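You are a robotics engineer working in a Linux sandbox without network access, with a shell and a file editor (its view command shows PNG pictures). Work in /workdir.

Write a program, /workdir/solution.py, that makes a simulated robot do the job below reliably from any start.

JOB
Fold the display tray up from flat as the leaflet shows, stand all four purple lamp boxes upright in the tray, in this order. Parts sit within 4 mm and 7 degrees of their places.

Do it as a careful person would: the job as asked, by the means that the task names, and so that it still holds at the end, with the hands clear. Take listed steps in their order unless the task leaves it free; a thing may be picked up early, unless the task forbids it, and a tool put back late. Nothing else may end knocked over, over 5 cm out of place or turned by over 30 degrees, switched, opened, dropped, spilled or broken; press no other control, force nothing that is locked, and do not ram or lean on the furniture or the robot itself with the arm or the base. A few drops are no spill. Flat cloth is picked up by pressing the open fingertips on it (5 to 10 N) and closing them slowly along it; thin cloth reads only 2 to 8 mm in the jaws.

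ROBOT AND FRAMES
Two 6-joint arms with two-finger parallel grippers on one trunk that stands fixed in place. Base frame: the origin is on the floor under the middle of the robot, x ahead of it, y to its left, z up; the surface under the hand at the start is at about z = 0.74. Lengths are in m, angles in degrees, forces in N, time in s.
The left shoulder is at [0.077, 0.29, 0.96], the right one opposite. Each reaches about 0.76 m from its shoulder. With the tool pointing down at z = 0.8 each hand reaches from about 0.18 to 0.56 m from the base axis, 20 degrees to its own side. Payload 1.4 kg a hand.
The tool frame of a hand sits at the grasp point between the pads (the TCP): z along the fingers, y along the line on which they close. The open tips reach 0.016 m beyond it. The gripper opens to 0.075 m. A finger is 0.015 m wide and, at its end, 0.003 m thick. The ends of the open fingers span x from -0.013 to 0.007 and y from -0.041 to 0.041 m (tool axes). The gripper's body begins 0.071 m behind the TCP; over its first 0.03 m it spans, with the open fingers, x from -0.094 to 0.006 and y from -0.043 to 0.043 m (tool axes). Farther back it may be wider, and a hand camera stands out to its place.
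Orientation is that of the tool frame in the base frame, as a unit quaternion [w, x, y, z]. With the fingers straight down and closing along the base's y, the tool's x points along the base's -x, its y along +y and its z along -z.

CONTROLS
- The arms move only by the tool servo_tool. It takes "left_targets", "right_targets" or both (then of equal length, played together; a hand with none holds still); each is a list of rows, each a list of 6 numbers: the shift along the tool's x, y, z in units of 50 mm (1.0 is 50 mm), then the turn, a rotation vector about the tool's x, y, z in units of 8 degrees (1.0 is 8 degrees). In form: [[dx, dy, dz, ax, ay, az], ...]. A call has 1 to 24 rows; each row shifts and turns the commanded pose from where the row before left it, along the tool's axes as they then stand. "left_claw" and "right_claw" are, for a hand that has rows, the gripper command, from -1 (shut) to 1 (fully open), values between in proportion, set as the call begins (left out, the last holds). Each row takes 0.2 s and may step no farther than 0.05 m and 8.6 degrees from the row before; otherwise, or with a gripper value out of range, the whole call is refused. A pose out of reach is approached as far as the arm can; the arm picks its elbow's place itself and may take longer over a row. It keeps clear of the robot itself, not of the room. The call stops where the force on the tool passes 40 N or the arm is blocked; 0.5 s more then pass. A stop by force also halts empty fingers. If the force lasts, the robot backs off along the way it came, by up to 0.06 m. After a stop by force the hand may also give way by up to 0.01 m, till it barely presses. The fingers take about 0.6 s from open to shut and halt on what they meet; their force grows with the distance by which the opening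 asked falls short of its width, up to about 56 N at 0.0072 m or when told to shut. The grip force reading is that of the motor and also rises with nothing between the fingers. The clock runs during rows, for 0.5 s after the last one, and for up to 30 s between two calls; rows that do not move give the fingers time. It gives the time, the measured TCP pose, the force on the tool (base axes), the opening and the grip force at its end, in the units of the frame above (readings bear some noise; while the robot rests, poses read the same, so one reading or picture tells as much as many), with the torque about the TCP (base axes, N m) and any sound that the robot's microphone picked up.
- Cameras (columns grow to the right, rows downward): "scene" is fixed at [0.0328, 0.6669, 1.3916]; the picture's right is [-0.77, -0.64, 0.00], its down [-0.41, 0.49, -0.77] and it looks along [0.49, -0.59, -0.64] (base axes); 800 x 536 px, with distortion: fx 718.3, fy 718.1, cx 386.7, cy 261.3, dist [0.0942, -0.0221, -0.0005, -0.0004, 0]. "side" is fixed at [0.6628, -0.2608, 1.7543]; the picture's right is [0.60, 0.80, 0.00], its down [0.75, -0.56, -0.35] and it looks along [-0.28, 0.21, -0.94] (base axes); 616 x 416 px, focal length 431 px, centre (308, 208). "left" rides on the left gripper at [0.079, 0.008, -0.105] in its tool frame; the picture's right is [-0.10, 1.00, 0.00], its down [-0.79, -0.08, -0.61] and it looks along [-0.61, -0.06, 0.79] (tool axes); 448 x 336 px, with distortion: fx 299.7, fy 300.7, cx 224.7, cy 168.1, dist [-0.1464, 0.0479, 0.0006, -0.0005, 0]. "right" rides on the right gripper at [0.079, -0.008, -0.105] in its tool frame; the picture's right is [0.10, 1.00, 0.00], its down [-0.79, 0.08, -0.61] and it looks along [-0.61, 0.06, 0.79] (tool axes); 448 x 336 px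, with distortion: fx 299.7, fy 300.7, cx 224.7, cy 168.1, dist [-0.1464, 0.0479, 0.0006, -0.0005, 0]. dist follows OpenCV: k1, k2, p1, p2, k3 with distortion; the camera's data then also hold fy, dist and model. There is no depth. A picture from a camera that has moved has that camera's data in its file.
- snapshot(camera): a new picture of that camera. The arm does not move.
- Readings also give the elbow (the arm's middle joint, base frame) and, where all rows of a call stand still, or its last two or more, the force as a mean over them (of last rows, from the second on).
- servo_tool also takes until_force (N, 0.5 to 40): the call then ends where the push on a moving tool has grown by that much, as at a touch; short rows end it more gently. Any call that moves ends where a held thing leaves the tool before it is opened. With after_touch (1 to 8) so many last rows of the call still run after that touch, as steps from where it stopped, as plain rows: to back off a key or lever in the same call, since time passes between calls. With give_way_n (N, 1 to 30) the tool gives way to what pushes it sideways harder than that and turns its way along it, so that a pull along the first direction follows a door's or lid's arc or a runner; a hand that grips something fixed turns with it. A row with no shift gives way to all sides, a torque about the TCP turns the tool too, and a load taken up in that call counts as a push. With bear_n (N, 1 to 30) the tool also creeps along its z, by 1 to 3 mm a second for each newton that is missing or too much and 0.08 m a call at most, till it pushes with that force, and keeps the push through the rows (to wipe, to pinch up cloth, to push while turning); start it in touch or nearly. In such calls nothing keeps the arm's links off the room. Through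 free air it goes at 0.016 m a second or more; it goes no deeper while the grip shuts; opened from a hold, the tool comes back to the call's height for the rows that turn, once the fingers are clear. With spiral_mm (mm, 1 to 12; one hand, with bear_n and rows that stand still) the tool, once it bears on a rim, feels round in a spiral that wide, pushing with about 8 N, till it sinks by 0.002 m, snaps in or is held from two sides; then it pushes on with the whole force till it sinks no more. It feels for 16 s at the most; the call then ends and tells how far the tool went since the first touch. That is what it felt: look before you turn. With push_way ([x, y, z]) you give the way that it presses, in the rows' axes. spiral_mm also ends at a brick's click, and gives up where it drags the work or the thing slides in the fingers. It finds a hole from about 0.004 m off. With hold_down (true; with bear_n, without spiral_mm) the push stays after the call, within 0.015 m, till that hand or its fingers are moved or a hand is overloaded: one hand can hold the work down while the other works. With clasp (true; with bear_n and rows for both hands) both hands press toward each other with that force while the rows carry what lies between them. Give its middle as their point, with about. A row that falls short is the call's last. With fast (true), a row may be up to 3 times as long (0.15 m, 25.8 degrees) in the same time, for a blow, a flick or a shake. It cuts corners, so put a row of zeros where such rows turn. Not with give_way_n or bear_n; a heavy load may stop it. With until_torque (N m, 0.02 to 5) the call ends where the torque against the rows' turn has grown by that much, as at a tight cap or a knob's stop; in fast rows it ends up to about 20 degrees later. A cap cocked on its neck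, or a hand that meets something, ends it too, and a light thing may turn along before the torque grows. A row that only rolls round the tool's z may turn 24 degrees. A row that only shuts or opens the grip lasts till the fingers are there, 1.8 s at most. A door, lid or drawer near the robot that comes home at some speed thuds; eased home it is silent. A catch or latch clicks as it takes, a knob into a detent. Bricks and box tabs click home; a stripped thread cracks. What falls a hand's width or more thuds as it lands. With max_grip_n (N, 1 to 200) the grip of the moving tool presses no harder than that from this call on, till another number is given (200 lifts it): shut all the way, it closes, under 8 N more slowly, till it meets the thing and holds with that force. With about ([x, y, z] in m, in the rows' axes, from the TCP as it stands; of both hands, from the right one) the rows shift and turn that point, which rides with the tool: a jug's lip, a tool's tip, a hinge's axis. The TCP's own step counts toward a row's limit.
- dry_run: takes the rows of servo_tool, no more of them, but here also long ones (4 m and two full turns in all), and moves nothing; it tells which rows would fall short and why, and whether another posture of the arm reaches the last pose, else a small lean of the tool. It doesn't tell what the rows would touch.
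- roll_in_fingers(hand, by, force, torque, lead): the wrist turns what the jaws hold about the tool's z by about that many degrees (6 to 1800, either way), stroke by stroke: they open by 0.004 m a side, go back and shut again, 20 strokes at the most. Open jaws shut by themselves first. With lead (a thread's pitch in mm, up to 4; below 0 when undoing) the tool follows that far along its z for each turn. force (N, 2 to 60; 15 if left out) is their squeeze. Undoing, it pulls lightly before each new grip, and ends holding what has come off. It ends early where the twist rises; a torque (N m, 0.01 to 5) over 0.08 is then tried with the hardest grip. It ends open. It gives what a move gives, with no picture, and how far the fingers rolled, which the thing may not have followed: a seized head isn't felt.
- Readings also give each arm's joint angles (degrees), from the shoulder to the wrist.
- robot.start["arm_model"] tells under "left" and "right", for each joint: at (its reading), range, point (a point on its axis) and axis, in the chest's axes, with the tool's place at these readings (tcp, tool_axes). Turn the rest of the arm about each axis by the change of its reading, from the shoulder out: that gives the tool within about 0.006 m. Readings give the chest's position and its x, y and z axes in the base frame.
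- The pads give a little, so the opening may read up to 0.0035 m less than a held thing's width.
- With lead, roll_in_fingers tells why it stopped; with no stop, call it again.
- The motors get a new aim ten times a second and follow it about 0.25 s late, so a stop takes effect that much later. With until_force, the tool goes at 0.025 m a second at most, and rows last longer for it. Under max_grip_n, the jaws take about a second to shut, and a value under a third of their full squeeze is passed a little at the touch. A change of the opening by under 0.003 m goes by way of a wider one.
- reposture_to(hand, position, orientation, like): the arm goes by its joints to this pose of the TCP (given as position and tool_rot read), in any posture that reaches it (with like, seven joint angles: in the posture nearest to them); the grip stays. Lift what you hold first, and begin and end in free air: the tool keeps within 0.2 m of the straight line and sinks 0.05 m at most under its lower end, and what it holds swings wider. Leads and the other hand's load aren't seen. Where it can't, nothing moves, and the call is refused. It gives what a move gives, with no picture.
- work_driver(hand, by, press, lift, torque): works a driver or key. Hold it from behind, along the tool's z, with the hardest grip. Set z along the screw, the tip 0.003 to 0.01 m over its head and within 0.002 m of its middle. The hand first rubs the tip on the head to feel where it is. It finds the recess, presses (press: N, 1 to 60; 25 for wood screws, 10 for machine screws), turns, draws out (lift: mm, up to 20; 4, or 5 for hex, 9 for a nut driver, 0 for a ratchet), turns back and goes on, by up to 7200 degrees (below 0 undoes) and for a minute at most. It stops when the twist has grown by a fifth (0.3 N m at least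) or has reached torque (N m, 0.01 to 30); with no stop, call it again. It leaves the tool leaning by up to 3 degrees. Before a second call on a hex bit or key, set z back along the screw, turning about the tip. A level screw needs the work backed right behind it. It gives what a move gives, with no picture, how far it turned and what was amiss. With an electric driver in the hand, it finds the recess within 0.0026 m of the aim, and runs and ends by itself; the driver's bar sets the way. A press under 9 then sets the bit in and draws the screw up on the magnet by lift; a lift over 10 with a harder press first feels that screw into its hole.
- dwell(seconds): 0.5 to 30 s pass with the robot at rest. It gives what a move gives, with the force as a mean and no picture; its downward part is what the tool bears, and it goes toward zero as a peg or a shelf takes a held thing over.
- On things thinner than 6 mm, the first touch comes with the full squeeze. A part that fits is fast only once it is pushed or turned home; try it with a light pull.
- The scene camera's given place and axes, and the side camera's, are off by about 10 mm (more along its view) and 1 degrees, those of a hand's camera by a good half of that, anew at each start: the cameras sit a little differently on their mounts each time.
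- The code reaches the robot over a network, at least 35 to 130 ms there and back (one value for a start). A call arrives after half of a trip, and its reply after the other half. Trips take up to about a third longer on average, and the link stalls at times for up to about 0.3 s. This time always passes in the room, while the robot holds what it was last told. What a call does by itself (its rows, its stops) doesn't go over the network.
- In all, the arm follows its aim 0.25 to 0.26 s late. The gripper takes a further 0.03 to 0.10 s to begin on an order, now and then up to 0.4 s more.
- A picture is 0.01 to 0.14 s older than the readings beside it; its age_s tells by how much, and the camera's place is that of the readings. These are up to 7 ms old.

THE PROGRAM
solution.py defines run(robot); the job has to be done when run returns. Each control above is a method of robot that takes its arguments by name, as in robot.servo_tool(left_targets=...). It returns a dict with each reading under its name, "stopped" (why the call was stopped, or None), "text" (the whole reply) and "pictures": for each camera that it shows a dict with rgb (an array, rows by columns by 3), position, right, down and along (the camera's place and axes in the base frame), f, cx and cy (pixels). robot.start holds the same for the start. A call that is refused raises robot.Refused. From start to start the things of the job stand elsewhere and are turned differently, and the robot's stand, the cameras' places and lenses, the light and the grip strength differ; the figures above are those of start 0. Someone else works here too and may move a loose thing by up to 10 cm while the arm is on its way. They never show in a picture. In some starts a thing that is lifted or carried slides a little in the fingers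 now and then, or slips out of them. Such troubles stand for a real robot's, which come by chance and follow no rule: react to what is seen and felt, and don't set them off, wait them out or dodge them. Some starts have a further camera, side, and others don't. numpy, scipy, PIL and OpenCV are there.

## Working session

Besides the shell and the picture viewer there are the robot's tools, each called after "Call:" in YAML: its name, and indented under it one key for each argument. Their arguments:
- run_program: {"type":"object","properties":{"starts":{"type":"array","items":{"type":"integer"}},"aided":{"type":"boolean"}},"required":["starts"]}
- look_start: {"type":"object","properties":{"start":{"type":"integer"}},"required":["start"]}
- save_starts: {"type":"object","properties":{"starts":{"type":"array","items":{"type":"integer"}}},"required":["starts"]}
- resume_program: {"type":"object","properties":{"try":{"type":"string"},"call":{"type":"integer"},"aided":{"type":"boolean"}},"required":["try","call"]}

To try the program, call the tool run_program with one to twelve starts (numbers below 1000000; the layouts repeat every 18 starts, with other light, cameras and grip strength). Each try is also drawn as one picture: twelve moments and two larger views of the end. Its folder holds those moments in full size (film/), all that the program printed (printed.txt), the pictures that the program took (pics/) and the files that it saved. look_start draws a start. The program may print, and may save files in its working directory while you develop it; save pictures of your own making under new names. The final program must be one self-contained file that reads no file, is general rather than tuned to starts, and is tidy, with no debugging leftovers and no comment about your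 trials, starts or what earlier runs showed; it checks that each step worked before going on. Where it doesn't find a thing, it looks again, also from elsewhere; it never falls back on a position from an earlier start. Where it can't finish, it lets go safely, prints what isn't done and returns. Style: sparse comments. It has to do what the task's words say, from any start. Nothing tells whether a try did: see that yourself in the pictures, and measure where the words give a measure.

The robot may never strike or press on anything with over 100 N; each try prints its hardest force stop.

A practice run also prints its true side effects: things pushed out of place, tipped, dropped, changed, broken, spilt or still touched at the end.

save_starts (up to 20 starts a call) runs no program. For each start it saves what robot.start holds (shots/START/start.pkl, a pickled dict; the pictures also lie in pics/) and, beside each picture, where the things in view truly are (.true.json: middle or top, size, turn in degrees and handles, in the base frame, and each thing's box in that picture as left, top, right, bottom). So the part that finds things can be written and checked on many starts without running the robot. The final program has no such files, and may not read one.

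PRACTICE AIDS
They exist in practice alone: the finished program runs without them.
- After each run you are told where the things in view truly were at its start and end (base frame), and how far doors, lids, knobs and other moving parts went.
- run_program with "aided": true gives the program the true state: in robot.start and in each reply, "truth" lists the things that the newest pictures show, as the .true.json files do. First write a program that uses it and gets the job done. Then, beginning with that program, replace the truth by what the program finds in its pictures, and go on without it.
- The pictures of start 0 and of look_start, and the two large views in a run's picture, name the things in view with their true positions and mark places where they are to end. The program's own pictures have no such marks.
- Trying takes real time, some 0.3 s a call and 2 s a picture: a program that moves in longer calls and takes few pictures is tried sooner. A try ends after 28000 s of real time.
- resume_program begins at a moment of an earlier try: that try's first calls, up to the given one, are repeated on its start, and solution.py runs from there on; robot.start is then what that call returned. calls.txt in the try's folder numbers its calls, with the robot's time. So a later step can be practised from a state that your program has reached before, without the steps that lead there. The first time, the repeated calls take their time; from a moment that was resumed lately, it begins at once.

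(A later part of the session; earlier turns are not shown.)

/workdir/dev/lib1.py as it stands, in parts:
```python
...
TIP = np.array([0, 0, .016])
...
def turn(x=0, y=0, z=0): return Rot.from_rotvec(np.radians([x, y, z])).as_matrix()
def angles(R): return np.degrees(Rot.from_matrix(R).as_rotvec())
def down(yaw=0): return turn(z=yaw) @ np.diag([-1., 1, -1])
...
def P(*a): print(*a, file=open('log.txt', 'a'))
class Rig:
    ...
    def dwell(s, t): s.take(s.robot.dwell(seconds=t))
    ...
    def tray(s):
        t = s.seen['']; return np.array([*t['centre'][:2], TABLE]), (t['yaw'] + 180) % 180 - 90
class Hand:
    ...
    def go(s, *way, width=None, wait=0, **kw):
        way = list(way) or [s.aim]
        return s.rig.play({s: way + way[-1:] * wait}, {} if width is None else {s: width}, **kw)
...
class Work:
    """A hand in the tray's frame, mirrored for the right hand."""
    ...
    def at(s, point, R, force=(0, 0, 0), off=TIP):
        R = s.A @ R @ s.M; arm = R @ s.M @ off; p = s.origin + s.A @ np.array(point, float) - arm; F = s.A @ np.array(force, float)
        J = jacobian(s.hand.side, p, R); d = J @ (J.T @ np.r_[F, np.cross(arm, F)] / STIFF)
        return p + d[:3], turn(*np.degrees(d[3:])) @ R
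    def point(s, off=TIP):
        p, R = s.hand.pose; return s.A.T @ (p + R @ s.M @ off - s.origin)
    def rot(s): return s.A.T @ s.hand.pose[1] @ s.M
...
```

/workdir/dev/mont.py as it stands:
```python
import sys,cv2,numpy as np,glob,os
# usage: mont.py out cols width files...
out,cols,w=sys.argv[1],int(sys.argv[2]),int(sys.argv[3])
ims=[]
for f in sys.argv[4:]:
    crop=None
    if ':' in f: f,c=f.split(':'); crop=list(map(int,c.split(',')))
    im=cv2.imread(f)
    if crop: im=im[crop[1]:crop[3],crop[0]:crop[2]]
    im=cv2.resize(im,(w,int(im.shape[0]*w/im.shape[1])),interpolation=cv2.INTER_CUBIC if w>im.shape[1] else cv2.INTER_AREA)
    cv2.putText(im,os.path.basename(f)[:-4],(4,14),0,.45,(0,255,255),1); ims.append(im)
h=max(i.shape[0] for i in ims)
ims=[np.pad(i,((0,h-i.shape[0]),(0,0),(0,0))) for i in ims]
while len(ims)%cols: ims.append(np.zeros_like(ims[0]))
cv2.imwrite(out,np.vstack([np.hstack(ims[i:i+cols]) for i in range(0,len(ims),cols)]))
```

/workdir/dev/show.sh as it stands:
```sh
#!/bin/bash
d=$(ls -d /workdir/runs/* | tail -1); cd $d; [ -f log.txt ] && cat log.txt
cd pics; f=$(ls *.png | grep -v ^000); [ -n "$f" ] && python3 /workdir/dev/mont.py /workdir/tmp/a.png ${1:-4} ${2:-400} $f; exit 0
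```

Call:
run_program:
  starts: [35,53,71]
  aided: true

```text
start 35: the program ran to its end; ended at 134 s after 102 calls; force stops 2, the hardest at 41 N; side effects: none; picture: runs/022_start35/film.png
truly, at the start (base frame, m): display tray middle [0.376, -0.001, 0.741], turned -93.0 degrees; purple lamp box middle [0.528, 0.413, 0.788], turned 162.0 degrees; purple lamp box middle [0.399, 0.424, 0.788], turned 149.0 degrees; purple lamp box middle [0.563, -0.213, 0.788], turned -125.0 degrees; purple lamp box middle [0.601, -0.044, 0.788], turned 166.0 degrees; display tray right inner wall middle [0.365, -0.212, 0.741], turned to -0.0 degrees (shut 90.0, open 0.0); display tray right wall top middle [0.366, -0.183, 0.741], turned to -0.0 degrees (shut 90.0, open 0.0); display tray right outer wall middle [0.368, -0.153, 0.741], turned to 0.0 degrees (shut 90.0, open 0.0); display tray right back ear middle [0.44, -0.147, 0.741], turned to 0.0 degrees (shut 90.0, open 0.0); display tray right front ear middle [0.297, -0.139, 0.741], turned to 0.0 degrees (shut 90.0, open 0.0); display tray left inner wall middle [0.388, 0.21, 0.741], turned to -0.0 degrees (shut 90.0, open 0.0); display tray left wall top middle [0.386, 0.181, 0.741], turned to -0.0 degrees (shut 90.0, open 0.0)
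truly, at the end (base frame, m): display tray middle [0.376, -0.001, 0.741], turned -93.0 degrees; purple lamp box middle [0.528, 0.413, 0.788], turned 162.0 degrees; purple lamp box middle [0.399, 0.424, 0.788], turned 149.0 degrees; purple lamp box middle [0.563, -0.213, 0.788], turned -125.0 degrees; purple lamp box middle [0.601, -0.044, 0.788], turned 166.0 degrees; display tray left front ear middle [0.313, 0.146, 0.742], turned to 1.4 degrees (shut 90.0, open 0.0); display tray left outer wall middle [0.385, 0.152, 0.742], turned to 0.3 degrees (shut 90.0, open 0.0); display tray left wall top middle [0.387, 0.181, 0.742], turned to 0.0 degrees (shut 90.0, open 0.0); display tray front wall middle [0.303, 0.004, 0.742], turned to 0.0 degrees (shut 90.0, open 0.0); display tray left inner wall middle [0.389, 0.21, 0.742], turned to -0.0 degrees (shut 90.0, open 0.0); display tray left back ear middle [0.456, 0.137, 0.742], turned to 0.6 degrees (shut 90.0, open 0.0); display tray back wall middle [0.449, -0.005, 0.742], turned to 0.5 degrees (shut 90.0, open 0.0); display tray right inner wall middle [0.364, -0.212, 0.742], turned to -0.0 degrees (shut 90.0, open 0.0); display tray right wall top middle [0.366, -0.183, 0.742], turned to -0.0 degrees (shut 90.0, open 0.0); display tray right outer wall middle [0.367, -0.153, 0.742], turned to 0.3 degrees (shut 90.0, open 0.0); display tray right front ear middle [0.297, -0.139, 0.742], turned to 0.1 degrees (shut 90.0, open 0.0)
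truly, parts that move: display tray right inner wall turns from 90 (shut) to 0 (open) degrees: -0 at the start, -0 to -0 on the way, -0 at the end; display tray right wall top turns from 90 (shut) to 0 (open) degrees: -0 at the start, -0 to -0 on the way, -0 at the end; display tray right outer wall turns from 90 (shut) to 0 (open) degrees: 0 at the start, 0 to 0.3 on the way, 0.3 at the end; display tray right back ear turns from 90 (shut) to 0 (open) degrees: 0 at the start, 0 to 0.3 on the way, 0.3 at the end; display tray right front ear turns from 90 (shut) to 0 (open) degrees: 0 at the start, 0 to 0.1 on the way, 0.1 at the end; display tray left inner wall turns from 90 (shut) to 0 (open) degrees: -0 at the start, -0 to -0 on the way, -0 at the end; display tray left wall top turns from 90 (shut) to 0 (open) degrees: -0 at the start, -0 to -0 on the way, 0 at the end; display tray front wall turns from 90 (shut) to 0 (open) degrees: -0 at the start, -0.1 to 0.1 on the way, 0 at the end

start 53: the program ran to its end; ended at 134 s after 103 calls; force stops 1, the hardest at 44 N; side effects: none; picture: runs/022_start53/film.png
truly, at the start (base frame, m): display tray middle [0.376, -0.001, 0.741], turned -93.0 degrees; purple lamp box middle [0.528, 0.413, 0.788], turned 162.0 degrees; purple lamp box middle [0.399, 0.424, 0.788], turned 149.0 degrees; purple lamp box middle [0.563, -0.213, 0.788], turned -125.0 degrees; purple lamp box middle [0.601, -0.044, 0.788], turned 166.0 degrees; display tray right inner wall middle [0.365, -0.212, 0.741], turned to -0.0 degrees (shut 90.0, open 0.0); display tray right wall top middle [0.366, -0.183, 0.741], turned to -0.0 degrees (shut 90.0, open 0.0); display tray right outer wall middle [0.368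, -0.153, 0.741], turned to 0.0 degrees (shut 90.0, open 0.0); display tray right front ear middle [0.297, -0.139, 0.741], turned to 0.0 degrees (shut 90.0, open 0.0); display tray right back ear middle [0.44, -0.147, 0.741], turned to 0.0 degrees (shut 90.0, open 0.0); display tray left inner wall middle [0.388, 0.21, 0.741], turned to -0.0 degrees (shut 90.0, open 0.0)
truly, at the end (base frame, m): display tray middle [0.369, 0.001, 0.741], turned -93.0 degrees; purple lamp box middle [0.528, 0.413, 0.788], turned 162.0 degrees; purple lamp box middle [0.399, 0.424, 0.788], turned 149.0 degrees; purple lamp box middle [0.563, -0.213, 0.788], turned -125.0 degrees; purple lamp box middle [0.601, -0.044, 0.788], turned 166.0 degrees; display tray left front ear middle [0.304, 0.146, 0.742], turned to 1.4 degrees (shut 90.0, open 0.0); display tray left outer wall middle [0.376, 0.153, 0.742], turned to 0.1 degrees (shut 90.0, open 0.0); display tray left wall top middle [0.377, 0.183, 0.742], turned to -0.0 degrees (shut 90.0, open 0.0); display tray front wall middle [0.296, 0.004, 0.742], turned to 0.0 degrees (shut 90.0, open 0.0); display tray left inner wall middle [0.379, 0.212, 0.742], turned to -0.0 degrees (shut 90.0, open 0.0); display tray left back ear middle [0.447, 0.14, 0.745], turned to 0.7 degrees (shut 90.0, open 0.0); display tray back wall middle [0.442, -0.003, 0.745], turned to 7.9 degrees (shut 90.0, open 0.0); display tray right inner wall middle [0.36, -0.21, 0.742], turned to -0.0 degrees (shut 90.0, open 0.0); display tray right wall top middle [0.361, -0.181, 0.742], turned to -0.1 degrees (shut 90.0, open 0.0); display tray right outer wall middle [0.362, -0.152, 0.742], turned to 0.1 degrees (shut 90.0, open 0.0); display tray right front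 ear middle [0.292, -0.138, 0.742], turned to 0.2 degrees (shut 90.0, open 0.0)
truly, parts that move: display tray right inner wall turns from 90 (shut) to 0 (open) degrees: -0 at the start, -0 to -0 on the way, -0 at the end; display tray right wall top turns from 90 (shut) to 0 (open) degrees: -0 at the start, -0.1 to -0 on the way, -0.1 at the end; display tray right outer wall turns from 90 (shut) to 0 (open) degrees: 0 at the start, 0 to 0.3 on the way, 0.1 at the end; display tray right front ear turns from 90 (shut) to 0 (open) degrees: 0 at the start, 0 to 0.2 on the way, 0.2 at the end; display tray right back ear turns from 90 (shut) to 0 (open) degrees: 0 at the start, 0 to 0.2 on the way, 0.2 at the end; display tray left inner wall turns from 90 (shut) to 0 (open) degrees: -0 at the start, -0 to -0 on the way, -0 at the end; display tray front wall turns from 90 (shut) to 0 (open) degrees: -0 at the start, -0.1 to 0.2 on the way, 0 at the end; display tray back wall turns from 90 (shut) to 0 (open) degrees: -0 at the start, -0 to 26.1 on the way, 7.9 at the end

start 71: the program ran to its end; ended at 136 s after 103 calls; force stops 2, the hardest at 44 N; side effects: none; picture: runs/022_start71/film.png
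truly, at the start (base frame, m): display tray middle [0.376, -0.001, 0.741], turned -93.0 degrees; purple lamp box middle [0.528, 0.413, 0.788], turned 162.0 degrees; purple lamp box middle [0.399, 0.424, 0.788], turned 149.0 degrees; purple lamp box middle [0.563, -0.213, 0.788], turned -125.0 degrees; purple lamp box middle [0.601, -0.044, 0.788], turned 166.0 degrees; display tray right inner wall middle [0.365, -0.212, 0.741], turned to -0.0 degrees (shut 90.0, open 0.0); display tray right wall top middle [0.366, -0.183, 0.741], turned to -0.0 degrees (shut 90.0, open 0.0); display tray right outer wall middle [0.368, -0.153, 0.741], turned to 0.0 degrees (shut 90.0, open 0.0); display tray right front ear middle [0.297, -0.139, 0.741], turned to 0.0 degrees (shut 90.0, open 0.0); display tray right back ear middle [0.44, -0.147, 0.741], turned to 0.0 degrees (shut 90.0, open 0.0); display tray left inner wall middle [0.388, 0.21, 0.741], turned to -0.0 degrees (shut 90.0, open 0.0)
truly, at the end (base frame, m): display tray middle [0.38, -0.001, 0.741], turned -94.0 degrees; purple lamp box middle [0.528, 0.413, 0.788], turned 162.0 degrees; purple lamp box middle [0.399, 0.424, 0.788], turned 149.0 degrees; purple lamp box middle [0.563, -0.213, 0.788], turned -125.0 degrees; purple lamp box middle [0.601, -0.044, 0.788], turned 166.0 degrees; display tray left front ear middle [0.317, 0.146, 0.742], turned to 0.8 degrees (shut 90.0, open 0.0); display tray left outer wall middle [0.389, 0.152, 0.742], turned to 0.7 degrees (shut 90.0, open 0.0); display tray left wall top middle [0.391, 0.181, 0.742], turned to 0.0 degrees (shut 90.0, open 0.0); display tray front wall middle [0.307, 0.004, 0.742], turned to 0.0 degrees (shut 90.0, open 0.0); display tray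 left inner wall middle [0.393, 0.21, 0.743], turned to -0.0 degrees (shut 90.0, open 0.0); display tray left back ear middle [0.46, 0.137, 0.742], turned to 1.0 degrees (shut 90.0, open 0.0); display tray back wall middle [0.453, -0.005, 0.742], turned to 0.2 degrees (shut 90.0, open 0.0); display tray right inner wall middle [0.366, -0.212, 0.742], turned to -0.0 degrees (shut 90.0, open 0.0); display tray right wall top middle [0.368, -0.183, 0.742], turned to -0.0 degrees (shut 90.0, open 0.0); display tray right outer wall middle [0.37, -0.153, 0.742], turned to 0.3 degrees (shut 90.0, open 0.0); display tray right front ear middle [0.299, -0.138, 0.742], turned to 0.0 degrees (shut 90.0, open 0.0)
truly, parts that move: display tray right inner wall turns from 90 (shut) to 0 (open) degrees: -0 at the start, -0 to -0 on the way, -0 at the end; display tray right wall top turns from 90 (shut) to 0 (open) degrees: -0 at the start, -0 to -0 on the way, -0 at the end; display tray right outer wall turns from 90 (shut) to 0 (open) degrees: 0 at the start, 0 to 0.3 on the way, 0.3 at the end; display tray right front ear turns from 90 (shut) to 0 (open) degrees: 0 at the start, 0 to 0 on the way, 0 at the end; display tray right back ear turns from 90 (shut) to 0 (open) degrees: 0 at the start, 0 to 0.1 on the way, 0.1 at the end; display tray left inner wall turns from 90 (shut) to 0 (open) degrees: -0 at the start, -0 to -0 on the way, -0 at the end; display tray front wall turns from 90 (shut) to 0 (open) degrees: -0 at the start, -0 to 0.1 on the way, 0 at the end; display tray back wall turns from 90 (shut) to 0 (open) degrees: -0 at the start, -0 to 1.3 on the way, 0.2 at the end
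```

```bash
cd /workdir/runs; for d in $(ls | tail -3); do echo $d; cat $d/log.txt; done
```

```text
022_start35
wall 1 level -4.0 -2.1 -2.1 -2.5 -2.2 -2.4 -2.7 -2.2
A w45.8/ 2 l-4.5 n[49.3  2.2] f[96.9 -1.6] | w45.0/ 0 l13.1 n[46.8 -2.2] f[92.6  8.4] -> 1
B w46.0/ 1 l-5.5 n[50.5  2.5] f[98.3 -2. ] | w45.6/ 0 l13.0 n[47.9 -2.4] f[94.3  8.3] -> 0
C w47.2/16 l-4.9 n[50.   1.6] f[99.  -2.6] | w27.4/ 0 l12.2 n[50.4 -1.5] f[79.2  4.7] -> 0
D w47.8/ 7 l-5.2 n[49.7  1.7] f[99.3 -2.8] | w46.2/ 0 l12.5 n[47.2 -2.2] f[94.2  8.3] -> 1
E w45.8/ 2 l-3.9 n[48.2  1.8] f[95.9 -1.4] | w45.2/ 0 l12.7 n[44.6 -2.4] f[90.7  7.9] -> 1
wall -1 level -9.0 -2.0 -1.5
A w45.6/ 0 l-6.7 n[-67.2   1.9] f[-114.5   -3.7] | w45.2/ 0 l9.0 n[-65.5   0.8] f[-112.1    8.2] -> 0
B w45.2/ 0 l-7.5 n[-67.1   1.9] f[-113.9   -4.3] | w45.2/ 0 l9.4 n[-65.6   0.9] f[-112.2    8.6] -> 0
C w4.8/21 l-5.5 n[-94.7  -3.6] f[-101.5   -4.3] | w0.0/45 l8.7 n[-94.    1.7] f[-96.   2.] -> -0
  STOP stopped in row 2 (left hand): the force on the tool passed its limit at 40 N (the readings are from after the stop); the commanded pose is now the measured one
D w46.4/ 0 l-8.5 n[-57.3   7. ] f[-105.2   -0.1] | w46.0/ 0 l10.4 n[-60.3  -1.8] f[-107.5    6.8] -> 0
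  STOP stopped in row 4 (left hand): the force on the tool passed its limit at 41 N (the readings are from after the stop); the commanded pose is now the measured one
E w45.2/ 0 l-5.3 n[-70.7   0. ] f[-117.7   -4.3] | w45.2/ 0 l-4.7 n[-68.1   3.4] f[-115.2   -0.5] -> 0
022_start53
wall 1 level -3.0 -2.0 -1.9 -2.3 -2.3 -2.5 -2.5 -2.1 -1.1
A w45.7/ 4 l-4.1 n[50.3  1.9] f[97.8 -1.5] | w44.7/ 0 l13.5 n[47.  -2.8] f[92.4  8.1] -> 1
B w46.9/ 6 l-4.5 n[50.6  1.9] f[99.3 -1.9] | w45.4/ 0 l14.0 n[47.9 -2.8] f[93.9  8.7] -> 0
C w55.9/16 l-4.6 n[42.5  1.6] f[100.2  -3. ] | w50.8/12 l14.7 n[43.9 -2.5] f[94.9 10.9] -> 20
D w49.5/17 l-5.0 n[48.9  1.4] f[100.2  -3.1] | w49.0/18 l13.6 n[45.4 -2.5] f[95.   9.5] -> 24
E w47.3/13 l-3.5 n[46.   2.5] f[95.2 -0.5] | w47.3/13 l13.2 n[42.2 -1.6] f[90.2  9.6] -> 26
wall -1 level -9.0 -1.9 -1.3
A w45.7/ 0 l-6.7 n[-67.2   1.7] f[-114.6   -3.9] | w45.4/ 0 l9.0 n[-65.7   1. ] f[-112.5    8.4] -> 0
B w45.4/ 0 l-7.6 n[-68.7   2. ] f[-115.7   -4.2] | w45.3/ 0 l9.0 n[-66.2   0.8] f[-112.9    8.2] -> 0
C w10.9/26 l-4.6 n[-97.   -3.9] f[-109.9   -4.9] | w0.0/45 l8.2 n[-97.    1.8] f[-99.    2.1] -> 0
  STOP stopped in row 2 (left hand): the force on the tool passed its limit at 44 N (the readings are from after the stop); the commanded pose is now the measured one
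D w46.4/ 0 l-8.7 n[-57.1   6.7] f[-104.9   -0.6] | w46.0/ 0 l10.0 n[-58.8  -0.3] f[-106.     8.1] -> 0
E w44.9/ 0 l-5.5 n[-72.1   0.1] f[-118.8   -4.4] | w44.7/ 0 l9.3 n[-70.6  -0.7] f[-116.6    6.9] -> 0
022_start71
wall 1 level -4.0 -1.8 -2.0 -2.2 -2.4 -2.5 -2.7 -2.1
A w45.9/ 4 l-5.0 n[50.8  2.1] f[98.5 -2.1] | w44.9/ 0 l12.6 n[47.8 -2.6] f[93.6  7.7] -> 1
B w45.6/ 1 l-5.6 n[53.7  2.4] f[101.1  -2.3] | w45.2/ 0 l12.4 n[50.5 -2.5] f[96.6  7.6] -> 0
C w44.5/16 l-5.2 n[52.5  1.9] f[98.8 -2.4] | w15.6/ 0 l11.3 n[52.7 -2. ] f[69.9  1.4] -> 1
D w46.6/ 2 l-5.5 n[50.5  1.7] f[98.9 -3. ] | w45.9/ 0 l12.4 n[47.9 -2.5] f[94.7  7.8] -> 1
E w47.6/10 l-4.7 n[47.2  2.1] f[96.6 -2. ] | w45.6/ 0 l12.4 n[45.4 -2.2] f[91.9  8. ] -> 0
wall -1 level -8.0 -3.2 -3.6 -2.2
A w45.9/ 0 l-5.7 n[-64.8   1.2] f[-112.5   -3.5] | w45.6/ 0 l11.1 n[-63.2   1.1] f[-109.9   10.3] -> 0
B w45.6/ 0 l-6.7 n[-64.5   1.3] f[-111.7   -4.3] | w45.6/ 0 l10.2 n[-62.5   1. ] f[-109.3    9.4] -> 0
  STOP stopped in row 1 (left hand): the force on the tool passed its limit at 40 N (the readings are from after the stop); the commanded pose is now the measured one
C w20.7/ 0 l-3.3 n[-85.3   0.8] f[-107.9   -0.5] | w20.7/ 0 l10.9 n[-85.3   1.3] f[-107.6    5.6] -> 0
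  STOP stopped in row 2 (left hand): the force on the tool passed its limit at 44 N (the readings are from after the stop); the commanded pose is now the measured one
D w46.9/ 0 l-6.8 n[-57.3   5.3] f[-105.9   -0.5] | w46.2/ 0 l11.5 n[-59.7  -0.4] f[-106.9    9.2] -> 0
E w45.6/ 0 l-4.0 n[-69.7  -0.2] f[-117.2   -3.6] | w45.2/ 0 l10.6 n[-68.9   0.4] f[-115.3    9.1] -> 0
```

```bash
cd /workdir/dev; cat >> lib1.py <<'E'
    def load(s):
        r = s.hand.rig.last; n = s.hand.name
        F = s.A.T @ r.get(n + '_mean force', r[n + '_wrist_force'])
        return F, s.hand.side * s.A.T @ r[n + '_moment']
E
cat > e8.py <<'E'
def trials(rig, hand, k, side_lean, Y=.09):
    W = Work(hand, *rig.tray()); R0 = turn(x=-side_lean) @ down(-90)
    def R(a): return turn(y=-k * a) @ R0
    def lean(): return -k * angles(W.rot() @ R0.T)[1]
    def tips():
        w = k * (hand.width / 2 + .001); c = np.array([.004 * np.sign(side_lean), 0, 0])
        return TIP + c - [0, w, 0], TIP + c + [0, w, 0]
    def share():
        F, M = W.load(); return k * M[1] / max(F[2], 4) / (hand.width / 2)
    def st(tag): P(' ', tag, 'w%.1f/%2.0f l%.1f n%s f%s N%.0f sh%.2f' % (hand.width*1e3, hand.squeeze, lean(), (W.point(tips()[0])[::2] * 1000).round(1), (W.point(tips()[1])[::2] * 1000).round(1), W.load()[0][2], share()), 'wall %.0f' % rig.seen['back wall' if k > 0 else 'front wall']['now'], 'x', rig.seen['']['centre'][0])
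    level = -7
    for S, N in ((12, 22), (15, 24), (9, 20)):
        W = Work(hand, *rig.tray()); mid = [k * .074, Y]; a = level
        hand.go(W.at([*mid, .03], R(a)), width=.066, max_grip_n=200)
        hand.go(W.at([*mid, .012], R(a)), W.at([*mid, .003], R(a), [0, 0, -3]), step=.008)
        mid = W.point()[:2]
        def press(a, *fs, **kw): hand.go(*[W.at([*mid, .002], R(a), [0, 0, -f]) for f in fs], **kw)
        press(a, 6, 9, 12); sh = []
        while share() < 0 and a < 8:
            sh.append('%.1f' % share()); a += 1.2 if share() < -.7 else .6; press(a, 12)
        level = a - 2; P('wall', k, 'S', S, 'a %.1f' % a, *sh); st('lev')
        a -= .5; press(a, 12, width=.054); st('cl')
        mid = W.point()[:2]
        press(a, 15, 18, N); st('N')
        while share() < .6 and a < 10:
            a += .5; press(a, N)
        st('N2')
        hand.go(wait=4, width=0, max_grip_n=S); st('sq')
        near = tips()[0]; n = W.point(near); n[2] = .002
        hand.go(*[W.at(n, R(a + b), [0, 0, -N], near) for b in (3, 8, 14)]); st('rock')
        hand.go(*[W.at(n, R(a + b), [0, 0, -10], near) for b in (8, 0)])
        hand.go(width=.066, max_grip_n=200)
    hand.go(W.at([*mid, .09], R(0)))
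def run(robot):
    rig = Rig(robot)
    rig.right.go((np.array([.35, -.3, .95]), down()))
    rig.left.go(Work(rig.left, *rig.tray()).at([.07, .09, .1], down(-90)))
    trials(rig, rig.left, 1, 10); trials(rig, rig.left, -1, 10, .1)
E
cat lib1.py e8.py > ../solution.py
```

```text
(no output)
```

Call:
run_program:
  starts: [35]
  aided: true

```text
start 35: the program ran to its end; ended at 123 s after 84 calls; force stops 0; side effects: none; picture: runs/023_start35/film.png
truly, at the start (base frame, m): display tray middle [0.376, -0.001, 0.741], turned -93.0 degrees; purple lamp box middle [0.528, 0.413, 0.788], turned 162.0 degrees; purple lamp box middle [0.399, 0.424, 0.788], turned 149.0 degrees; purple lamp box middle [0.563, -0.213, 0.788], turned -125.0 degrees; purple lamp box middle [0.601, -0.044, 0.788], turned 166.0 degrees; display tray right inner wall middle [0.365, -0.212, 0.741], turned to -0.0 degrees (shut 90.0, open 0.0); display tray right wall top middle [0.366, -0.183, 0.741], turned to -0.0 degrees (shut 90.0, open 0.0); display tray right outer wall middle [0.368, -0.153, 0.741], turned to 0.0 degrees (shut 90.0, open 0.0); display tray right back ear middle [0.44, -0.147, 0.741], turned to 0.0 degrees (shut 90.0, open 0.0); display tray right front ear middle [0.297, -0.139, 0.741], turned to 0.0 degrees (shut 90.0, open 0.0); display tray left inner wall middle [0.388, 0.21, 0.741], turned to -0.0 degrees (shut 90.0, open 0.0); display tray left wall top middle [0.386, 0.181, 0.741], turned to -0.0 degrees (shut 90.0, open 0.0)
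truly, at the end (base frame, m): display tray middle [0.373, -0.002, 0.741], turned -93.0 degrees; purple lamp box middle [0.528, 0.413, 0.788], turned 162.0 degrees; purple lamp box middle [0.399, 0.424, 0.788], turned 149.0 degrees; purple lamp box middle [0.563, -0.213, 0.788], turned -125.0 degrees; purple lamp box middle [0.601, -0.044, 0.788], turned 166.0 degrees; display tray left front ear middle [0.308, 0.144, 0.742], turned to 0.5 degrees (shut 90.0, open 0.0); display tray left outer wall middle [0.38, 0.151, 0.742], turned to 0.3 degrees (shut 90.0, open 0.0); display tray front wall middle [0.3, 0.002, 0.742], turned to 1.3 degrees (shut 90.0, open 0.0); display tray left wall top middle [0.381, 0.18, 0.742], turned to -0.0 degrees (shut 90.0, open 0.0); display tray left inner wall middle [0.383, 0.209, 0.742], turned to -0.0 degrees (shut 90.0, open 0.0); display tray left back ear middle [0.451, 0.137, 0.742], turned to 0.5 degrees (shut 90.0, open 0.0); display tray back wall middle [0.446, -0.005, 0.742], turned to 0.1 degrees (shut 90.0, open 0.0); display tray right inner wall middle [0.364, -0.213, 0.742], turned to 0.0 degrees (shut 90.0, open 0.0); display tray right wall top middle [0.365, -0.184, 0.742], turned to 0.0 degrees (shut 90.0, open 0.0); display tray right outer wall middle [0.366, -0.154, 0.742], turned to 0.2 degrees (shut 90.0, open 0.0); display tray right front ear middle [0.295, -0.141, 0.742], turned to 0.2 degrees (shut 90.0, open 0.0)
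truly, parts that move: display tray right inner wall turns from 90 (shut) to 0 (open) degrees: -0 at the start, -0 to -0 on the way, 0 at the end; display tray right wall top turns from 90 (shut) to 0 (open) degrees: -0 at the start, -0 to -0 on the way, 0 at the end; display tray right outer wall turns from 90 (shut) to 0 (open) degrees: 0 at the start, 0 to 0.2 on the way, 0.2 at the end; display tray right back ear turns from 90 (shut) to 0 (open) degrees: 0 at the start, 0 to 0.1 on the way, 0.1 at the end; display tray right front ear turns from 90 (shut) to 0 (open) degrees: 0 at the start, 0 to 0.2 on the way, 0.2 at the end; display tray left inner wall turns from 90 (shut) to 0 (open) degrees: -0 at the start, -0 to -0 on the way, -0 at the end; display tray left wall top turns from 90 (shut) to 0 (open) degrees: -0 at the start, -0 to -0 on the way, -0 at the end; display tray front wall turns from 90 (shut) to 0 (open) degrees: -0 at the start, -0 to 15 on the way, 1.3 at the end
```

```bash
cd /workdir/runs; for d in $(ls | tail -1); do echo $d; cat $d/log.txt; done
```

```text
023_start35
wall 1 S 12 a -3.4 -1.2 -1.0 -1.0
  lev w66.0/ 0 l-3.9 n[36.9  2.9] f[104.7  -1.7] N12 sh1.07 wall 0 x 0.376
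  cl w54.0/ 0 l-4.2 n[42.9  2.4] f[98.7 -1.8] N12 sh0.64 wall 1 x 0.375
  N w54.0/ 0 l-4.7 n[42.2  1.7] f[98.  -2.9] N21 sh0.55 wall 1 x 0.375
  N2 w54.0/ 0 l-4.8 n[41.8  1.7] f[97.6 -2.9] N22 sh0.90 wall 1 x 0.375
  sq w53.4/ 9 l-4.8 n[42.   1.6] f[97.2 -3. ] N22 sh0.86 wall 1 x 0.375
  rock w41.6/ 0 l8.5 n[42.4 -0.5] f[85.5  6. ] N24 sh1.01 wall 0 x 0.375
wall 1 S 15 a -3.0 -1.1 -1.0
  lev w66.0/ 0 l-3.6 n[37.4  3.1] f[105.3  -1.2] N12 sh0.99 wall 0 x 0.375
  cl w54.0/ 0 l-4.2 n[42.8  2.6] f[98.7 -1.6] N10 sh0.60 wall 1 x 0.375
  N w54.0/ 0 l-4.4 n[41.5  1.3] f[97.4 -2.9] N23 sh0.89 wall 1 x 0.375
  N2 w54.0/ 0 l-4.4 n[41.5  1.3] f[97.4 -2.9] N23 sh0.89 wall 1 x 0.375
  sq w53.2/15 l-4.5 n[41.8  1.3] f[96.8 -3.1] N24 sh0.79 wall 0 x 0.375
  rock w52.8/12 l8.5 n[39.4 -1.4] f[93.6  6.7] N25 sh1.36 wall 14 x 0.375
wall 1 S 9 a -3.2 -0.9 -0.3
  lev w65.4/ 0 l-4.0 n[37.3  3.1] f[104.5  -1.7] N12 sh0.88 wall 0 x 0.374
  cl w55.2/ 5 l-4.6 n[41.1  2.9] f[98.1 -1.7] N11 sh0.30 wall 0 x 0.374
  N w55.2/ 5 l-4.6 n[40.3  1.7] f[97.3 -2.9] N20 sh0.45 wall 0 x 0.374
  N2 w55.2/ 4 l-4.6 n[40.1  1.8] f[97.1 -2.8] N20 sh0.66 wall 0 x 0.374
  sq w51.2/12 l-4.2 n[43.2  1.7] f[96.3 -2.3] N20 sh0.81 wall 1 x 0.373
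  rock w51.2/11 l9.2 n[42.9 -0.1] f[95.4  8.4] N21 sh1.51 wall 14 x 0.373
wall -1 S 12 a 0.8 -0.9 -0.7 -0.7 -0.7 -0.7 -0.8 -0.7 -0.6 -0.2
  lev w66.0/ 0 l0.4 n[-43.1   0.3] f[-111.1    0.8] N11 sh1.31 wall 0 x 0.373
  cl w54.0/ 1 l-0.4 n[-46.2   0.8] f[-102.2    0.4] N10 sh-0.31 wall 0 x 0.373
  N w54.0/ 2 l0.0 n[-46.   -0.2] f[-102.    -0.2] N21 sh0.20 wall 0 x 0.373
  N2 w54.2/ 1 l0.3 n[-46.   -0.4] f[-102.2   -0.1] N22 sh1.22 wall 0 x 0.373
  sq w54.0/10 l0.3 n[-45.9  -0.4] f[-101.9   -0.2] N23 sh1.04 wall 0 x 0.373
  rock w53.6/ 8 l14.0 n[-45.8   1.7] f[-99.8  15.1] N21 sh1.70 wall 14 x 0.373
wall -1 S 15 a 0.0 -1.2
  lev w65.8/ 0 l0.2 n[-43.8   0.1] f[-111.6    0.3] N11 sh0.22 wall 0 x 0.373
  cl w54.0/ 0 l-0.6 n[-47.5   0.6] f[-103.5    0.1] N12 sh-0.40 wall 0 x 0.373
  N w53.8/ 0 l0.0 n[-47.7  -0.4] f[-103.5   -0.4] N25 sh0.13 wall 0 x 0.373
  N2 w53.6/ 0 l0.3 n[-47.6  -0.5] f[-103.2   -0.2] N25 sh1.20 wall 0 x 0.373
  sq w52.6/12 l0.2 n[-48.   -0.7] f[-102.6   -0.5] N24 sh1.01 wall 0 x 0.373
  rock w52.2/10 l14.0 n[-48.    1.7] f[-100.6   14.8] N24 sh1.79 wall 14 x 0.373
wall -1 S 9 a 0.4 -1.1 -0.7
  lev w66.2/ 0 l0.3 n[-44.2   0. ] f[-112.4    0.3] N11 sh0.50 wall 0 x 0.373
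  cl w54.2/ 0 l-0.5 n[-46.8   0.6] f[-103.     0.1] N11 sh-0.43 wall 0 x 0.373
  N w54.2/ 0 l-0.1 n[-46.7  -0.1] f[-102.9   -0.2] N20 sh0.13 wall 0 x 0.373
  N2 w54.0/ 0 l0.3 n[-46.6  -0.1] f[-102.6    0.2] N20 sh1.35 wall 0 x 0.373
  sq w53.2/12 l0.4 n[-46.7  -0.2] f[-101.9    0.2] N20 sh1.24 wall 0 x 0.373
  rock w52.8/10 l14.4 n[-46.8   1.9] f[-99.9  15.5] N18 sh1.93 wall 15 x 0.373
```

```bash
cd /workdir/dev; cat > wall.py <<'E'
def long_wall(rig, hand, k, side_lean, Y=.09):
    W = Work(hand, *rig.tray()); R0 = turn(x=-side_lean) @ down(-90)
    def R(a): return turn(y=-k * a) @ R0
    def lean(): return -k * angles(W.rot() @ R0.T)[1]
    def inner(): return TIP + [.004, -k * (hand.width / 2 + .001), 0]
    def share():
        F, M = W.load(); return k * M[1] / max(F[2], 4) / (hand.width / 2)
    def rep(tag): W.rep(tag, 'lean %.1f sh %.1f' % (lean(), share()))
    mid = [k * .072, Y]; a = -7
    hand.go(W.at([*mid, .09], R(a)), width=.066, max_grip_n=200)
    hand.go(W.at([*mid, .025], R(a)))
    hand.go(W.at([*mid, .003], R(a), [0, 0, -3]), step=.008)
    mid = W.point()[:2]
    def press(*fs, **kw): hand.go(*[W.at([*mid, .002], R(a), [0, 0, -f]) for f in fs], **kw)
    press(6, 9, 12)
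    while share() < 0 and a < 8:
        a += 1.2 if share() < -.7 else .6; press(12)
    level = a; a -= .4; press(12, width=.054); rep('cl')
    mid = W.point()[:2]
    press(15, 19, 23)
    while share() < .7 and a < level + 3:
        a += .5; press(23)
    hand.go(wait=4, width=0, max_grip_n=14); rep('sq')
    near = inner(); n = W.point(near); n[2] = .002
    hand.go(*[W.at(n, R(a + b), [0, 0, -23], near) for b in (3, 9, 16, 23, 30, 36)], wait=3); rep('rock')
    if hand.width < .04: return False
    hand.go(*[W.at(n, R(a + b), [0, 0, -12], near) for b in (29, 22, 16)])
    hand.go(width=.068, wait=1, max_grip_n=200); rep('open')
    near = inner(); n = n - [k * .006, 0, 0]; up = level + 2.5
    hand.go(W.at(n + [0, 0, .005], R(level + 10), off=near), W.at(n + [0, 0, .005], R(level), off=near), W.at(n, R(level), [0, 0, -4], near), W.at(n, R(level), [0, 0, -8], near)); rep('land')
    for w in (.052, .04, .03, .021, .013, .007, 0):
        hand.go(W.at(W.point(), R(level), [0, 0, -8]), width=w, wait=1); rep('close')
    if hand.width < .001: return False
    t = W.point(); c = np.array([t[0], t[1], .0015]); r = t[2] - .0015
    def hold(a, r, f=6): return W.at(c, R(up + a), [0, 0, -f], TIP + R0.T @ [0, 0, -r])
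    hand.go(*[hold(a, r) for a in (0, 7, 14, 21)], wait=2); rep('lean')
    hand.go(*[hold(a, r, 2) for a in (10, 0)])
    hand.go(hold(0, r, 0), width=.075, wait=2); rep('open')
    hand.go(W.at(c + [k * .005, 0, .012], R(up))); rep('down')
    hand.go(W.at(c + [0, 0, .012], R(up), [0, 0, -3]), width=0, wait=3); rep('grip')
    r = W.point()[2] - .0015
    hand.go(*[hold(a, r) for a in np.linspace(0, 46, 8)[1:]]); rep('over')
    rig.dwell(20); rep('held')
    hand.go(*[hold(a, r, 2) for a in np.linspace(46, -3, 8)[1:]])
    hand.go(width=.04, wait=2); rep('open')
    hand.go(W.at(c + [0, 0, .09], R(0))); rep('off')
    return True
E
cat > e7.py <<'E'
def run(robot):
    rig = Rig(robot)
    rig.right.go((np.array([.35, -.3, .95]), down()))
    if long_wall(rig, rig.left, 1, 10): long_wall(rig, rig.left, -1, 25, .1)
E
cat lib1.py wall.py e7.py > ../solution.py
```

```text
(no output)
```

Call:
run_program:
  starts: [17]
  aided: true

```text
start 17: the program ran to its end; ended at 23 s after 12 calls; force stops 0; side effects: counter tray back is still touched; picture: runs/024_start17/film.png
truly, at the start (base frame, m): display tray middle [0.376, -0.001, 0.741], turned -93.0 degrees; purple lamp box middle [0.528, 0.413, 0.788], turned 162.0 degrees; purple lamp box middle [0.399, 0.424, 0.788], turned 149.0 degrees; purple lamp box middle [0.563, -0.213, 0.788], turned -125.0 degrees; purple lamp box middle [0.601, -0.044, 0.788], turned 166.0 degrees; display tray left inner wall middle [0.388, 0.21, 0.741], turned to -0.0 degrees (shut 90.0, open 0.0); display tray left wall top middle [0.386, 0.181, 0.741], turned to -0.0 degrees (shut 90.0, open 0.0); display tray left front ear middle [0.313, 0.145, 0.741], turned to 0.0 degrees (shut 90.0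, open 0.0); display tray left outer wall middle [0.385, 0.152, 0.741], turned to 0.0 degrees (shut 90.0, open 0.0); display tray left back ear middle [0.455, 0.138, 0.741], turned to 0.0 degrees (shut 90.0, open 0.0); display tray front wall middle [0.303, 0.003, 0.741], turned to -0.0 degrees (shut 90.0, open 0.0); display tray right inner wall middle [0.365, -0.212, 0.741], turned to -0.0 degrees (shut 90.0, open 0.0); display tray back wall middle [0.449, -0.005, 0.741], turned to -0.0 degrees (shut 90.0, open 0.0); display tray right wall top middle [0.366, -0.183, 0.741], turned to -0.0 degrees (shut 90.0, open 0.0); display tray right outer wall middle [0.368, -0.153, 0.741], turned to 0.0 degrees (shut 90.0, open 0.0); display tray right front ear middle [0.297, -0.139, 0.741], turned to 0.0 degrees (shut 90.0, open 0.0)
truly, at the end (base frame, m): display tray middle [0.376, -0.001, 0.749], turned -93.0 degrees; purple lamp box middle [0.528, 0.413, 0.788], turned 162.0 degrees; purple lamp box middle [0.399, 0.424, 0.788], turned 149.0 degrees; purple lamp box middle [0.563, -0.213, 0.788], turned -125.0 degrees; purple lamp box middle [0.601, -0.044, 0.788], turned 166.0 degrees; display tray left back ear middle [0.454, 0.138, 0.742], turned to 0.7 degrees (shut 90.0, open 0.0); display tray left outer wall middle [0.384, 0.151, 0.75], turned to 2.3 degrees (shut 90.0, open 0.0); display tray back wall middle [0.449, -0.005, 0.741], turned to 9.7 degrees (shut 90.0, open 0.0); display tray left wall top middle [0.386, 0.181, 0.751], turned to -0.0 degrees (shut 90.0, open 0.0); display tray left inner wall middle [0.388, 0.21, 0.752], turned to -0.0 degrees (shut 90.0, open 0.0); display tray left front ear middle [0.313, 0.145, 0.761], turned to 0.0 degrees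 (shut 90.0, open 0.0); display tray front wall middle [0.304, 0.003, 0.761], turned to -0.0 degrees (shut 90.0, open 0.0); display tray right inner wall middle [0.365, -0.212, 0.751], turned to -0.0 degrees (shut 90.0, open 0.0); display tray right wall top middle [0.367, -0.183, 0.75], turned to -0.0 degrees (shut 90.0, open 0.0); display tray right back ear middle [0.439, -0.147, 0.742], turned to -0.0 degrees (shut 90.0, open 0.0); display tray right outer wall middle [0.368, -0.153, 0.75], turned to 1.2 degrees (shut 90.0, open 0.0)
truly, parts that move: display tray left inner wall turns from 90 (shut) to 0 (open) degrees: -0 at the start, -0 to -0 on the way, -0 at the end; display tray left wall top turns from 90 (shut) to 0 (open) degrees: -0 at the start, -0 to -0 on the way, -0 at the end; display tray left front ear turns from 90 (shut) to 0 (open) degrees: 0 at the start, 0 to 0 on the way, 0 at the end; display tray left outer wall turns from 90 (shut) to 0 (open) degrees: 0 at the start, 0 to 2.3 on the way, 2.3 at the end; display tray left back ear turns from 90 (shut) to 0 (open) degrees: 0 at the start, 0 to 0.7 on the way, 0.7 at the end; display tray front wall turns from 90 (shut) to 0 (open) degrees: -0 at the start, -0 to -0 on the way, -0 at the end; display tray right inner wall turns from 90 (shut) to 0 (open) degrees: -0 at the start, -0 to -0 on the way, -0 at the end; display tray back wall turns from 90 (shut) to 0 (open) degrees: -0 at the start, -0 to 9.7 on the way, 9.7 at the end
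```

```bash
cd /workdir/dev; bash show.sh 4 448
```

```text
cl l [70.3 91.8  1.3] F [  0   0 -12] w 54.0/1 lean -4.2 sh 1.0  T[0.375, -0.001, -3, 0]
sq l [69.5 91.4 -0.1] F [  0   0 -23] w 52.9/11 lean -4.8 sh 0.4  T[0.375, -0.001, -3, 0]
rock l [54.9 94.1 -3.1] F [ 11  -1 -33] w 21.8/0 lean 28.4 sh 0.4 bw=10 low=2 T[0.376, -0.001, -3, 9]
```

```bash
cd /workdir/dev; python - <<'E'
s=open('wall.py').read()
s=s.replace("""for b in (3, 9, 16, 23, 30, 36)], wait=3); rep('rock')
    if hand.width < .04: return False
    hand.go(*[W.at(n, R(a + b), [0, 0, -12], near) for b in (29, 22, 16)])
""","""for b in (3, 9, 16)]); rep('rock')
    if hand.width < .04: return False
    hand.go(*[W.at(n, R(a + b), [0, 0, -23], near) for b in (24, 32, 39)], wait=2, width=0, max_grip_n=14); rep('rock')
    hand.go(*[W.at(n, R(a + b), [0, 0, -12], near) for b in (29, 22, 16)])
""")
open('wall.py','w').write(s)
E
cat lib1.py wall.py e7.py > ../solution.py
```

```text
(no output)
```

Call:
run_program:
  starts: [17]
  aided: true

```text
start 17: the program ran to its end; ended at 93 s after 51 calls; force stops 2, the hardest at 44 N; side effects: counter tray front is still touched; picture: runs/025_start17/film.png
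truly, at the start (base frame, m): display tray middle [0.376, -0.001, 0.741], turned -93.0 degrees; purple lamp box middle [0.528, 0.413, 0.788], turned 162.0 degrees; purple lamp box middle [0.399, 0.424, 0.788], turned 149.0 degrees; purple lamp box middle [0.563, -0.213, 0.788], turned -125.0 degrees; purple lamp box middle [0.601, -0.044, 0.788], turned 166.0 degrees; display tray left inner wall middle [0.388, 0.21, 0.741], turned to -0.0 degrees (shut 90.0, open 0.0); display tray left wall top middle [0.386, 0.181, 0.741], turned to -0.0 degrees (shut 90.0, open 0.0); display tray left front ear middle [0.313, 0.145, 0.741], turned to 0.0 degrees (shut 90.0, open 0.0); display tray left outer wall middle [0.385, 0.152, 0.741], turned to 0.0 degrees (shut 90.0, open 0.0); display tray left back ear middle [0.455, 0.138, 0.741], turned to 0.0 degrees (shut 90.0, open 0.0); display tray front wall middle [0.303, 0.003, 0.741], turned to -0.0 degrees (shut 90.0, open 0.0); display tray right inner wall middle [0.365, -0.212, 0.741], turned to -0.0 degrees (shut 90.0, open 0.0); display tray back wall middle [0.449, -0.005, 0.741], turned to -0.0 degrees (shut 90.0, open 0.0); display tray right wall top middle [0.366, -0.183, 0.741], turned to -0.0 degrees (shut 90.0, open 0.0); display tray right outer wall middle [0.368, -0.153, 0.741], turned to 0.0 degrees (shut 90.0, open 0.0); display tray right front ear middle [0.297, -0.139, 0.741], turned to 0.0 degrees (shut 90.0, open 0.0)
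truly, at the end (base frame, m): display tray middle [0.391, -0.006, 0.742], turned -94.0 degrees; purple lamp box middle [0.528, 0.413, 0.788], turned 162.0 degrees; purple lamp box middle [0.399, 0.424, 0.788], turned 149.0 degrees; purple lamp box middle [0.563, -0.213, 0.788], turned -125.0 degrees; purple lamp box middle [0.601, -0.044, 0.788], turned 166.0 degrees; display tray left front ear middle [0.328, 0.14, 0.742], turned to 0.4 degrees (shut 90.0, open 0.0); display tray left outer wall middle [0.4, 0.146, 0.742], turned to 0.7 degrees (shut 90.0, open 0.0); display tray left wall top middle [0.402, 0.176, 0.743], turned to 0.1 degrees (shut 90.0, open 0.0); display tray left inner wall middle [0.404, 0.205, 0.743], turned to -0.0 degrees (shut 90.0, open 0.0); display tray front wall middle [0.318, -0.002, 0.741], turned to 0.5 degrees (shut 90.0, open 0.0); display tray left back ear middle [0.454, 0.133, 0.766], turned to 0.1 degrees (shut 90.0, open 0.0); display tray back wall middle [0.446, -0.009, 0.767], turned to 69.7 degrees (shut 90.0, open 0.0); display tray right inner wall middle [0.378, -0.217, 0.742], turned to -0.0 degrees (shut 90.0, open 0.0); display tray right wall top middle [0.38, -0.188, 0.742], turned to -0.0 degrees (shut 90.0, open 0.0); display tray right back ear middle [0.437, -0.152, 0.766], turned to 0.0 degrees (shut 90.0, open 0.0); display tray right outer wall middle [0.382, -0.158, 0.742], turned to 0.3 degrees (shut 90.0, open 0.0)
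truly, parts that move: display tray left inner wall turns from 90 (shut) to 0 (open) degrees: -0 at the start, -0 to -0 on the way, -0 at the end; display tray left wall top turns from 90 (shut) to 0 (open) degrees: -0 at the start, -0 to 0.1 on the way, 0.1 at the end; display tray left front ear turns from 90 (shut) to 0 (open) degrees: 0 at the start, 0 to 0.4 on the way, 0.4 at the end; display tray left outer wall turns from 90 (shut) to 0 (open) degrees: 0 at the start, 0 to 1 on the way, 0.7 at the end; display tray left back ear turns from 90 (shut) to 0 (open) degrees: 0 at the start, 0 to 0.1 on the way, 0.1 at the end; display tray front wall turns from 90 (shut) to 0 (open) degrees: -0 at the start, -0 to 1 on the way, 0.5 at the end; display tray right inner wall turns from 90 (shut) to 0 (open) degrees: -0 at the start, -0 to -0 on the way, -0 at the end; display tray back wall turns from 90 (shut) to 0 (open) degrees: -0 at the start, -0 to 121.6 on the way, 69.7 at the end
```

```bash
cd /workdir/dev; bash show.sh 4 448
```

```text
cl l [69.9 92.5  1.4] F [  0   0 -12] w 54.2/2 lean -4.3 sh 0.7  T[0.375, -0.001, -3, 0]
sq l [68.4 92.9 -0.5] F [  0   0 -24] w 53.8/14 lean -4.7 sh 1.0  T[0.375, -0.001, -3, 0]
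rock l [65.3 92.8  3.7] F [  4   0 -26] w 53.1/12 lean 10.4 sh 1.4 bw=16 T[0.375, -0.001, -3, 0]
  STOP stopped in row 4 (left hand): the force on the tool passed its limit at 44 N (the readings are from after the stop); the commanded pose is now the measured one
rock l [67.1 92.1 14.3] F [0 0 0] w 52.3/0 lean 31.1 sh -0.3 bw=10 T[0.375, -0.001, -3, 0]
open l [75.4 92.3  8.7] F [  2   0 -13] w 67.6/0 lean 12.8 sh 0.8 bw=10 T[0.375, -0.001, -3, 0]
land l [70.3 93.3  1.1] F [  2   0 -10] w 68.0/0 lean -4.2 sh 0.8 bw=10 T[0.375, -0.001, -3, 0]
close l [68.5 92.9  1.1] F [  1   0 -11] w 52.5/2 lean -5.0 sh -0.3 bw=10 T[0.374, -0.001, -3, 0]
close l [71.3 91.8  3.2] F [  1   0 -12] w 41.6/12 lean -4.4 sh 1.5 bw=13 T[0.372, -0.002, -3, 0]
close l [73.4 91.3  6.6] F [  1   0 -12] w 32.3/16 lean -4.3 sh 1.6 bw=17 T[0.371, -0.002, -3, 0]
close l [74.8 90.7 10.9] F [  1   0 -12] w 25.2/23 lean -4.2 sh 2.5 bw=22 T[0.37, -0.002, -3, 0]
close l [75.5 90.8 14.5] F [  1   0 -12] w 20.2/40 lean -4.6 sh 4.6 bw=26 T[0.37, -0.002, -3, 0]
close l [75.7 91.  18.8] F [  1   0 -13] w 15.8/55 lean -5.0 sh 6.3 bw=31 T[0.37, -0.002, -3, 0]
close l [75.5 90.6 19. ] F [  1   0 -11] w 15.8/58 lean -5.0 sh 6.4 bw=31 T[0.37, -0.002, -3, 0]
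lean l [66.3 90.7 29. ] F [  7   0 -15] w 14.7/58 lean 17.3 sh 6.5 bw=55 T[0.37, -0.002, -3, 0]
open l [68.2 93.2 12.9] F [ 2  0 -2] w 75.0/0 lean -4.4 sh 0.4 bw=24 T[0.366, -0.002, -1, 0]
down l [70.4 93.2  2.8] F [2 0 0] w 75.0/0 lean -4.5 sh 0.1 bw=24 T[0.366, -0.002, -1, 0]
grip l [45.7 92.9 34.6] F [  5   0 -18] w 2.3/58 lean -9.2 sh 19.4 bw=81 T[0.368, -0.001, -3, 0]
  STOP stopped in row 7 (left hand): the force on the tool passed its limit at 43 N (the readings are from after the stop); the commanded pose is now the measured one
over l [31.1 91.3 26.9] F [0 0 0] w 2.1/58 lean 30.3 sh 2.1 bw=122 T[0.377, -0.003, -3, 1]
held l [30.8 90.5 27.3] F [ 0  0 -1] w 2.1/58 lean 30.3 sh 1.9 bw=121 T[0.377, -0.003, -3, 1]
open l [66.7 90.3 29.3] F [ 1  0 -1] w 39.9/0 lean -6.6 sh 0.7 bw=70 T[0.391, -0.006, -4, 0]
off l [71.2 92.4 83.2] F [1 0 0] w 39.9/0 lean -2.2 sh -0.5 bw=70 T[0.391, -0.006, -4, 0]
cl l [-84.1 109.    1.6] F [  0  -1 -14] w 54.0/0 lean -0.4 sh -0.3 bw=70 T[0.391, -0.006, -4, 0]
sq l [-82.8 113.4  -2.7] F [  0  -1 -25] w 45.1/14 lean 0.6 sh 1.2 bw=70 T[0.391, -0.006, -4, 0]
rock l [-70.6 112.2   6.4] F [ -2  -1 -21] w 25.4/0 lean 14.7 sh 1.3 bw=70 T[0.391, -0.006, -4, 0]
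```

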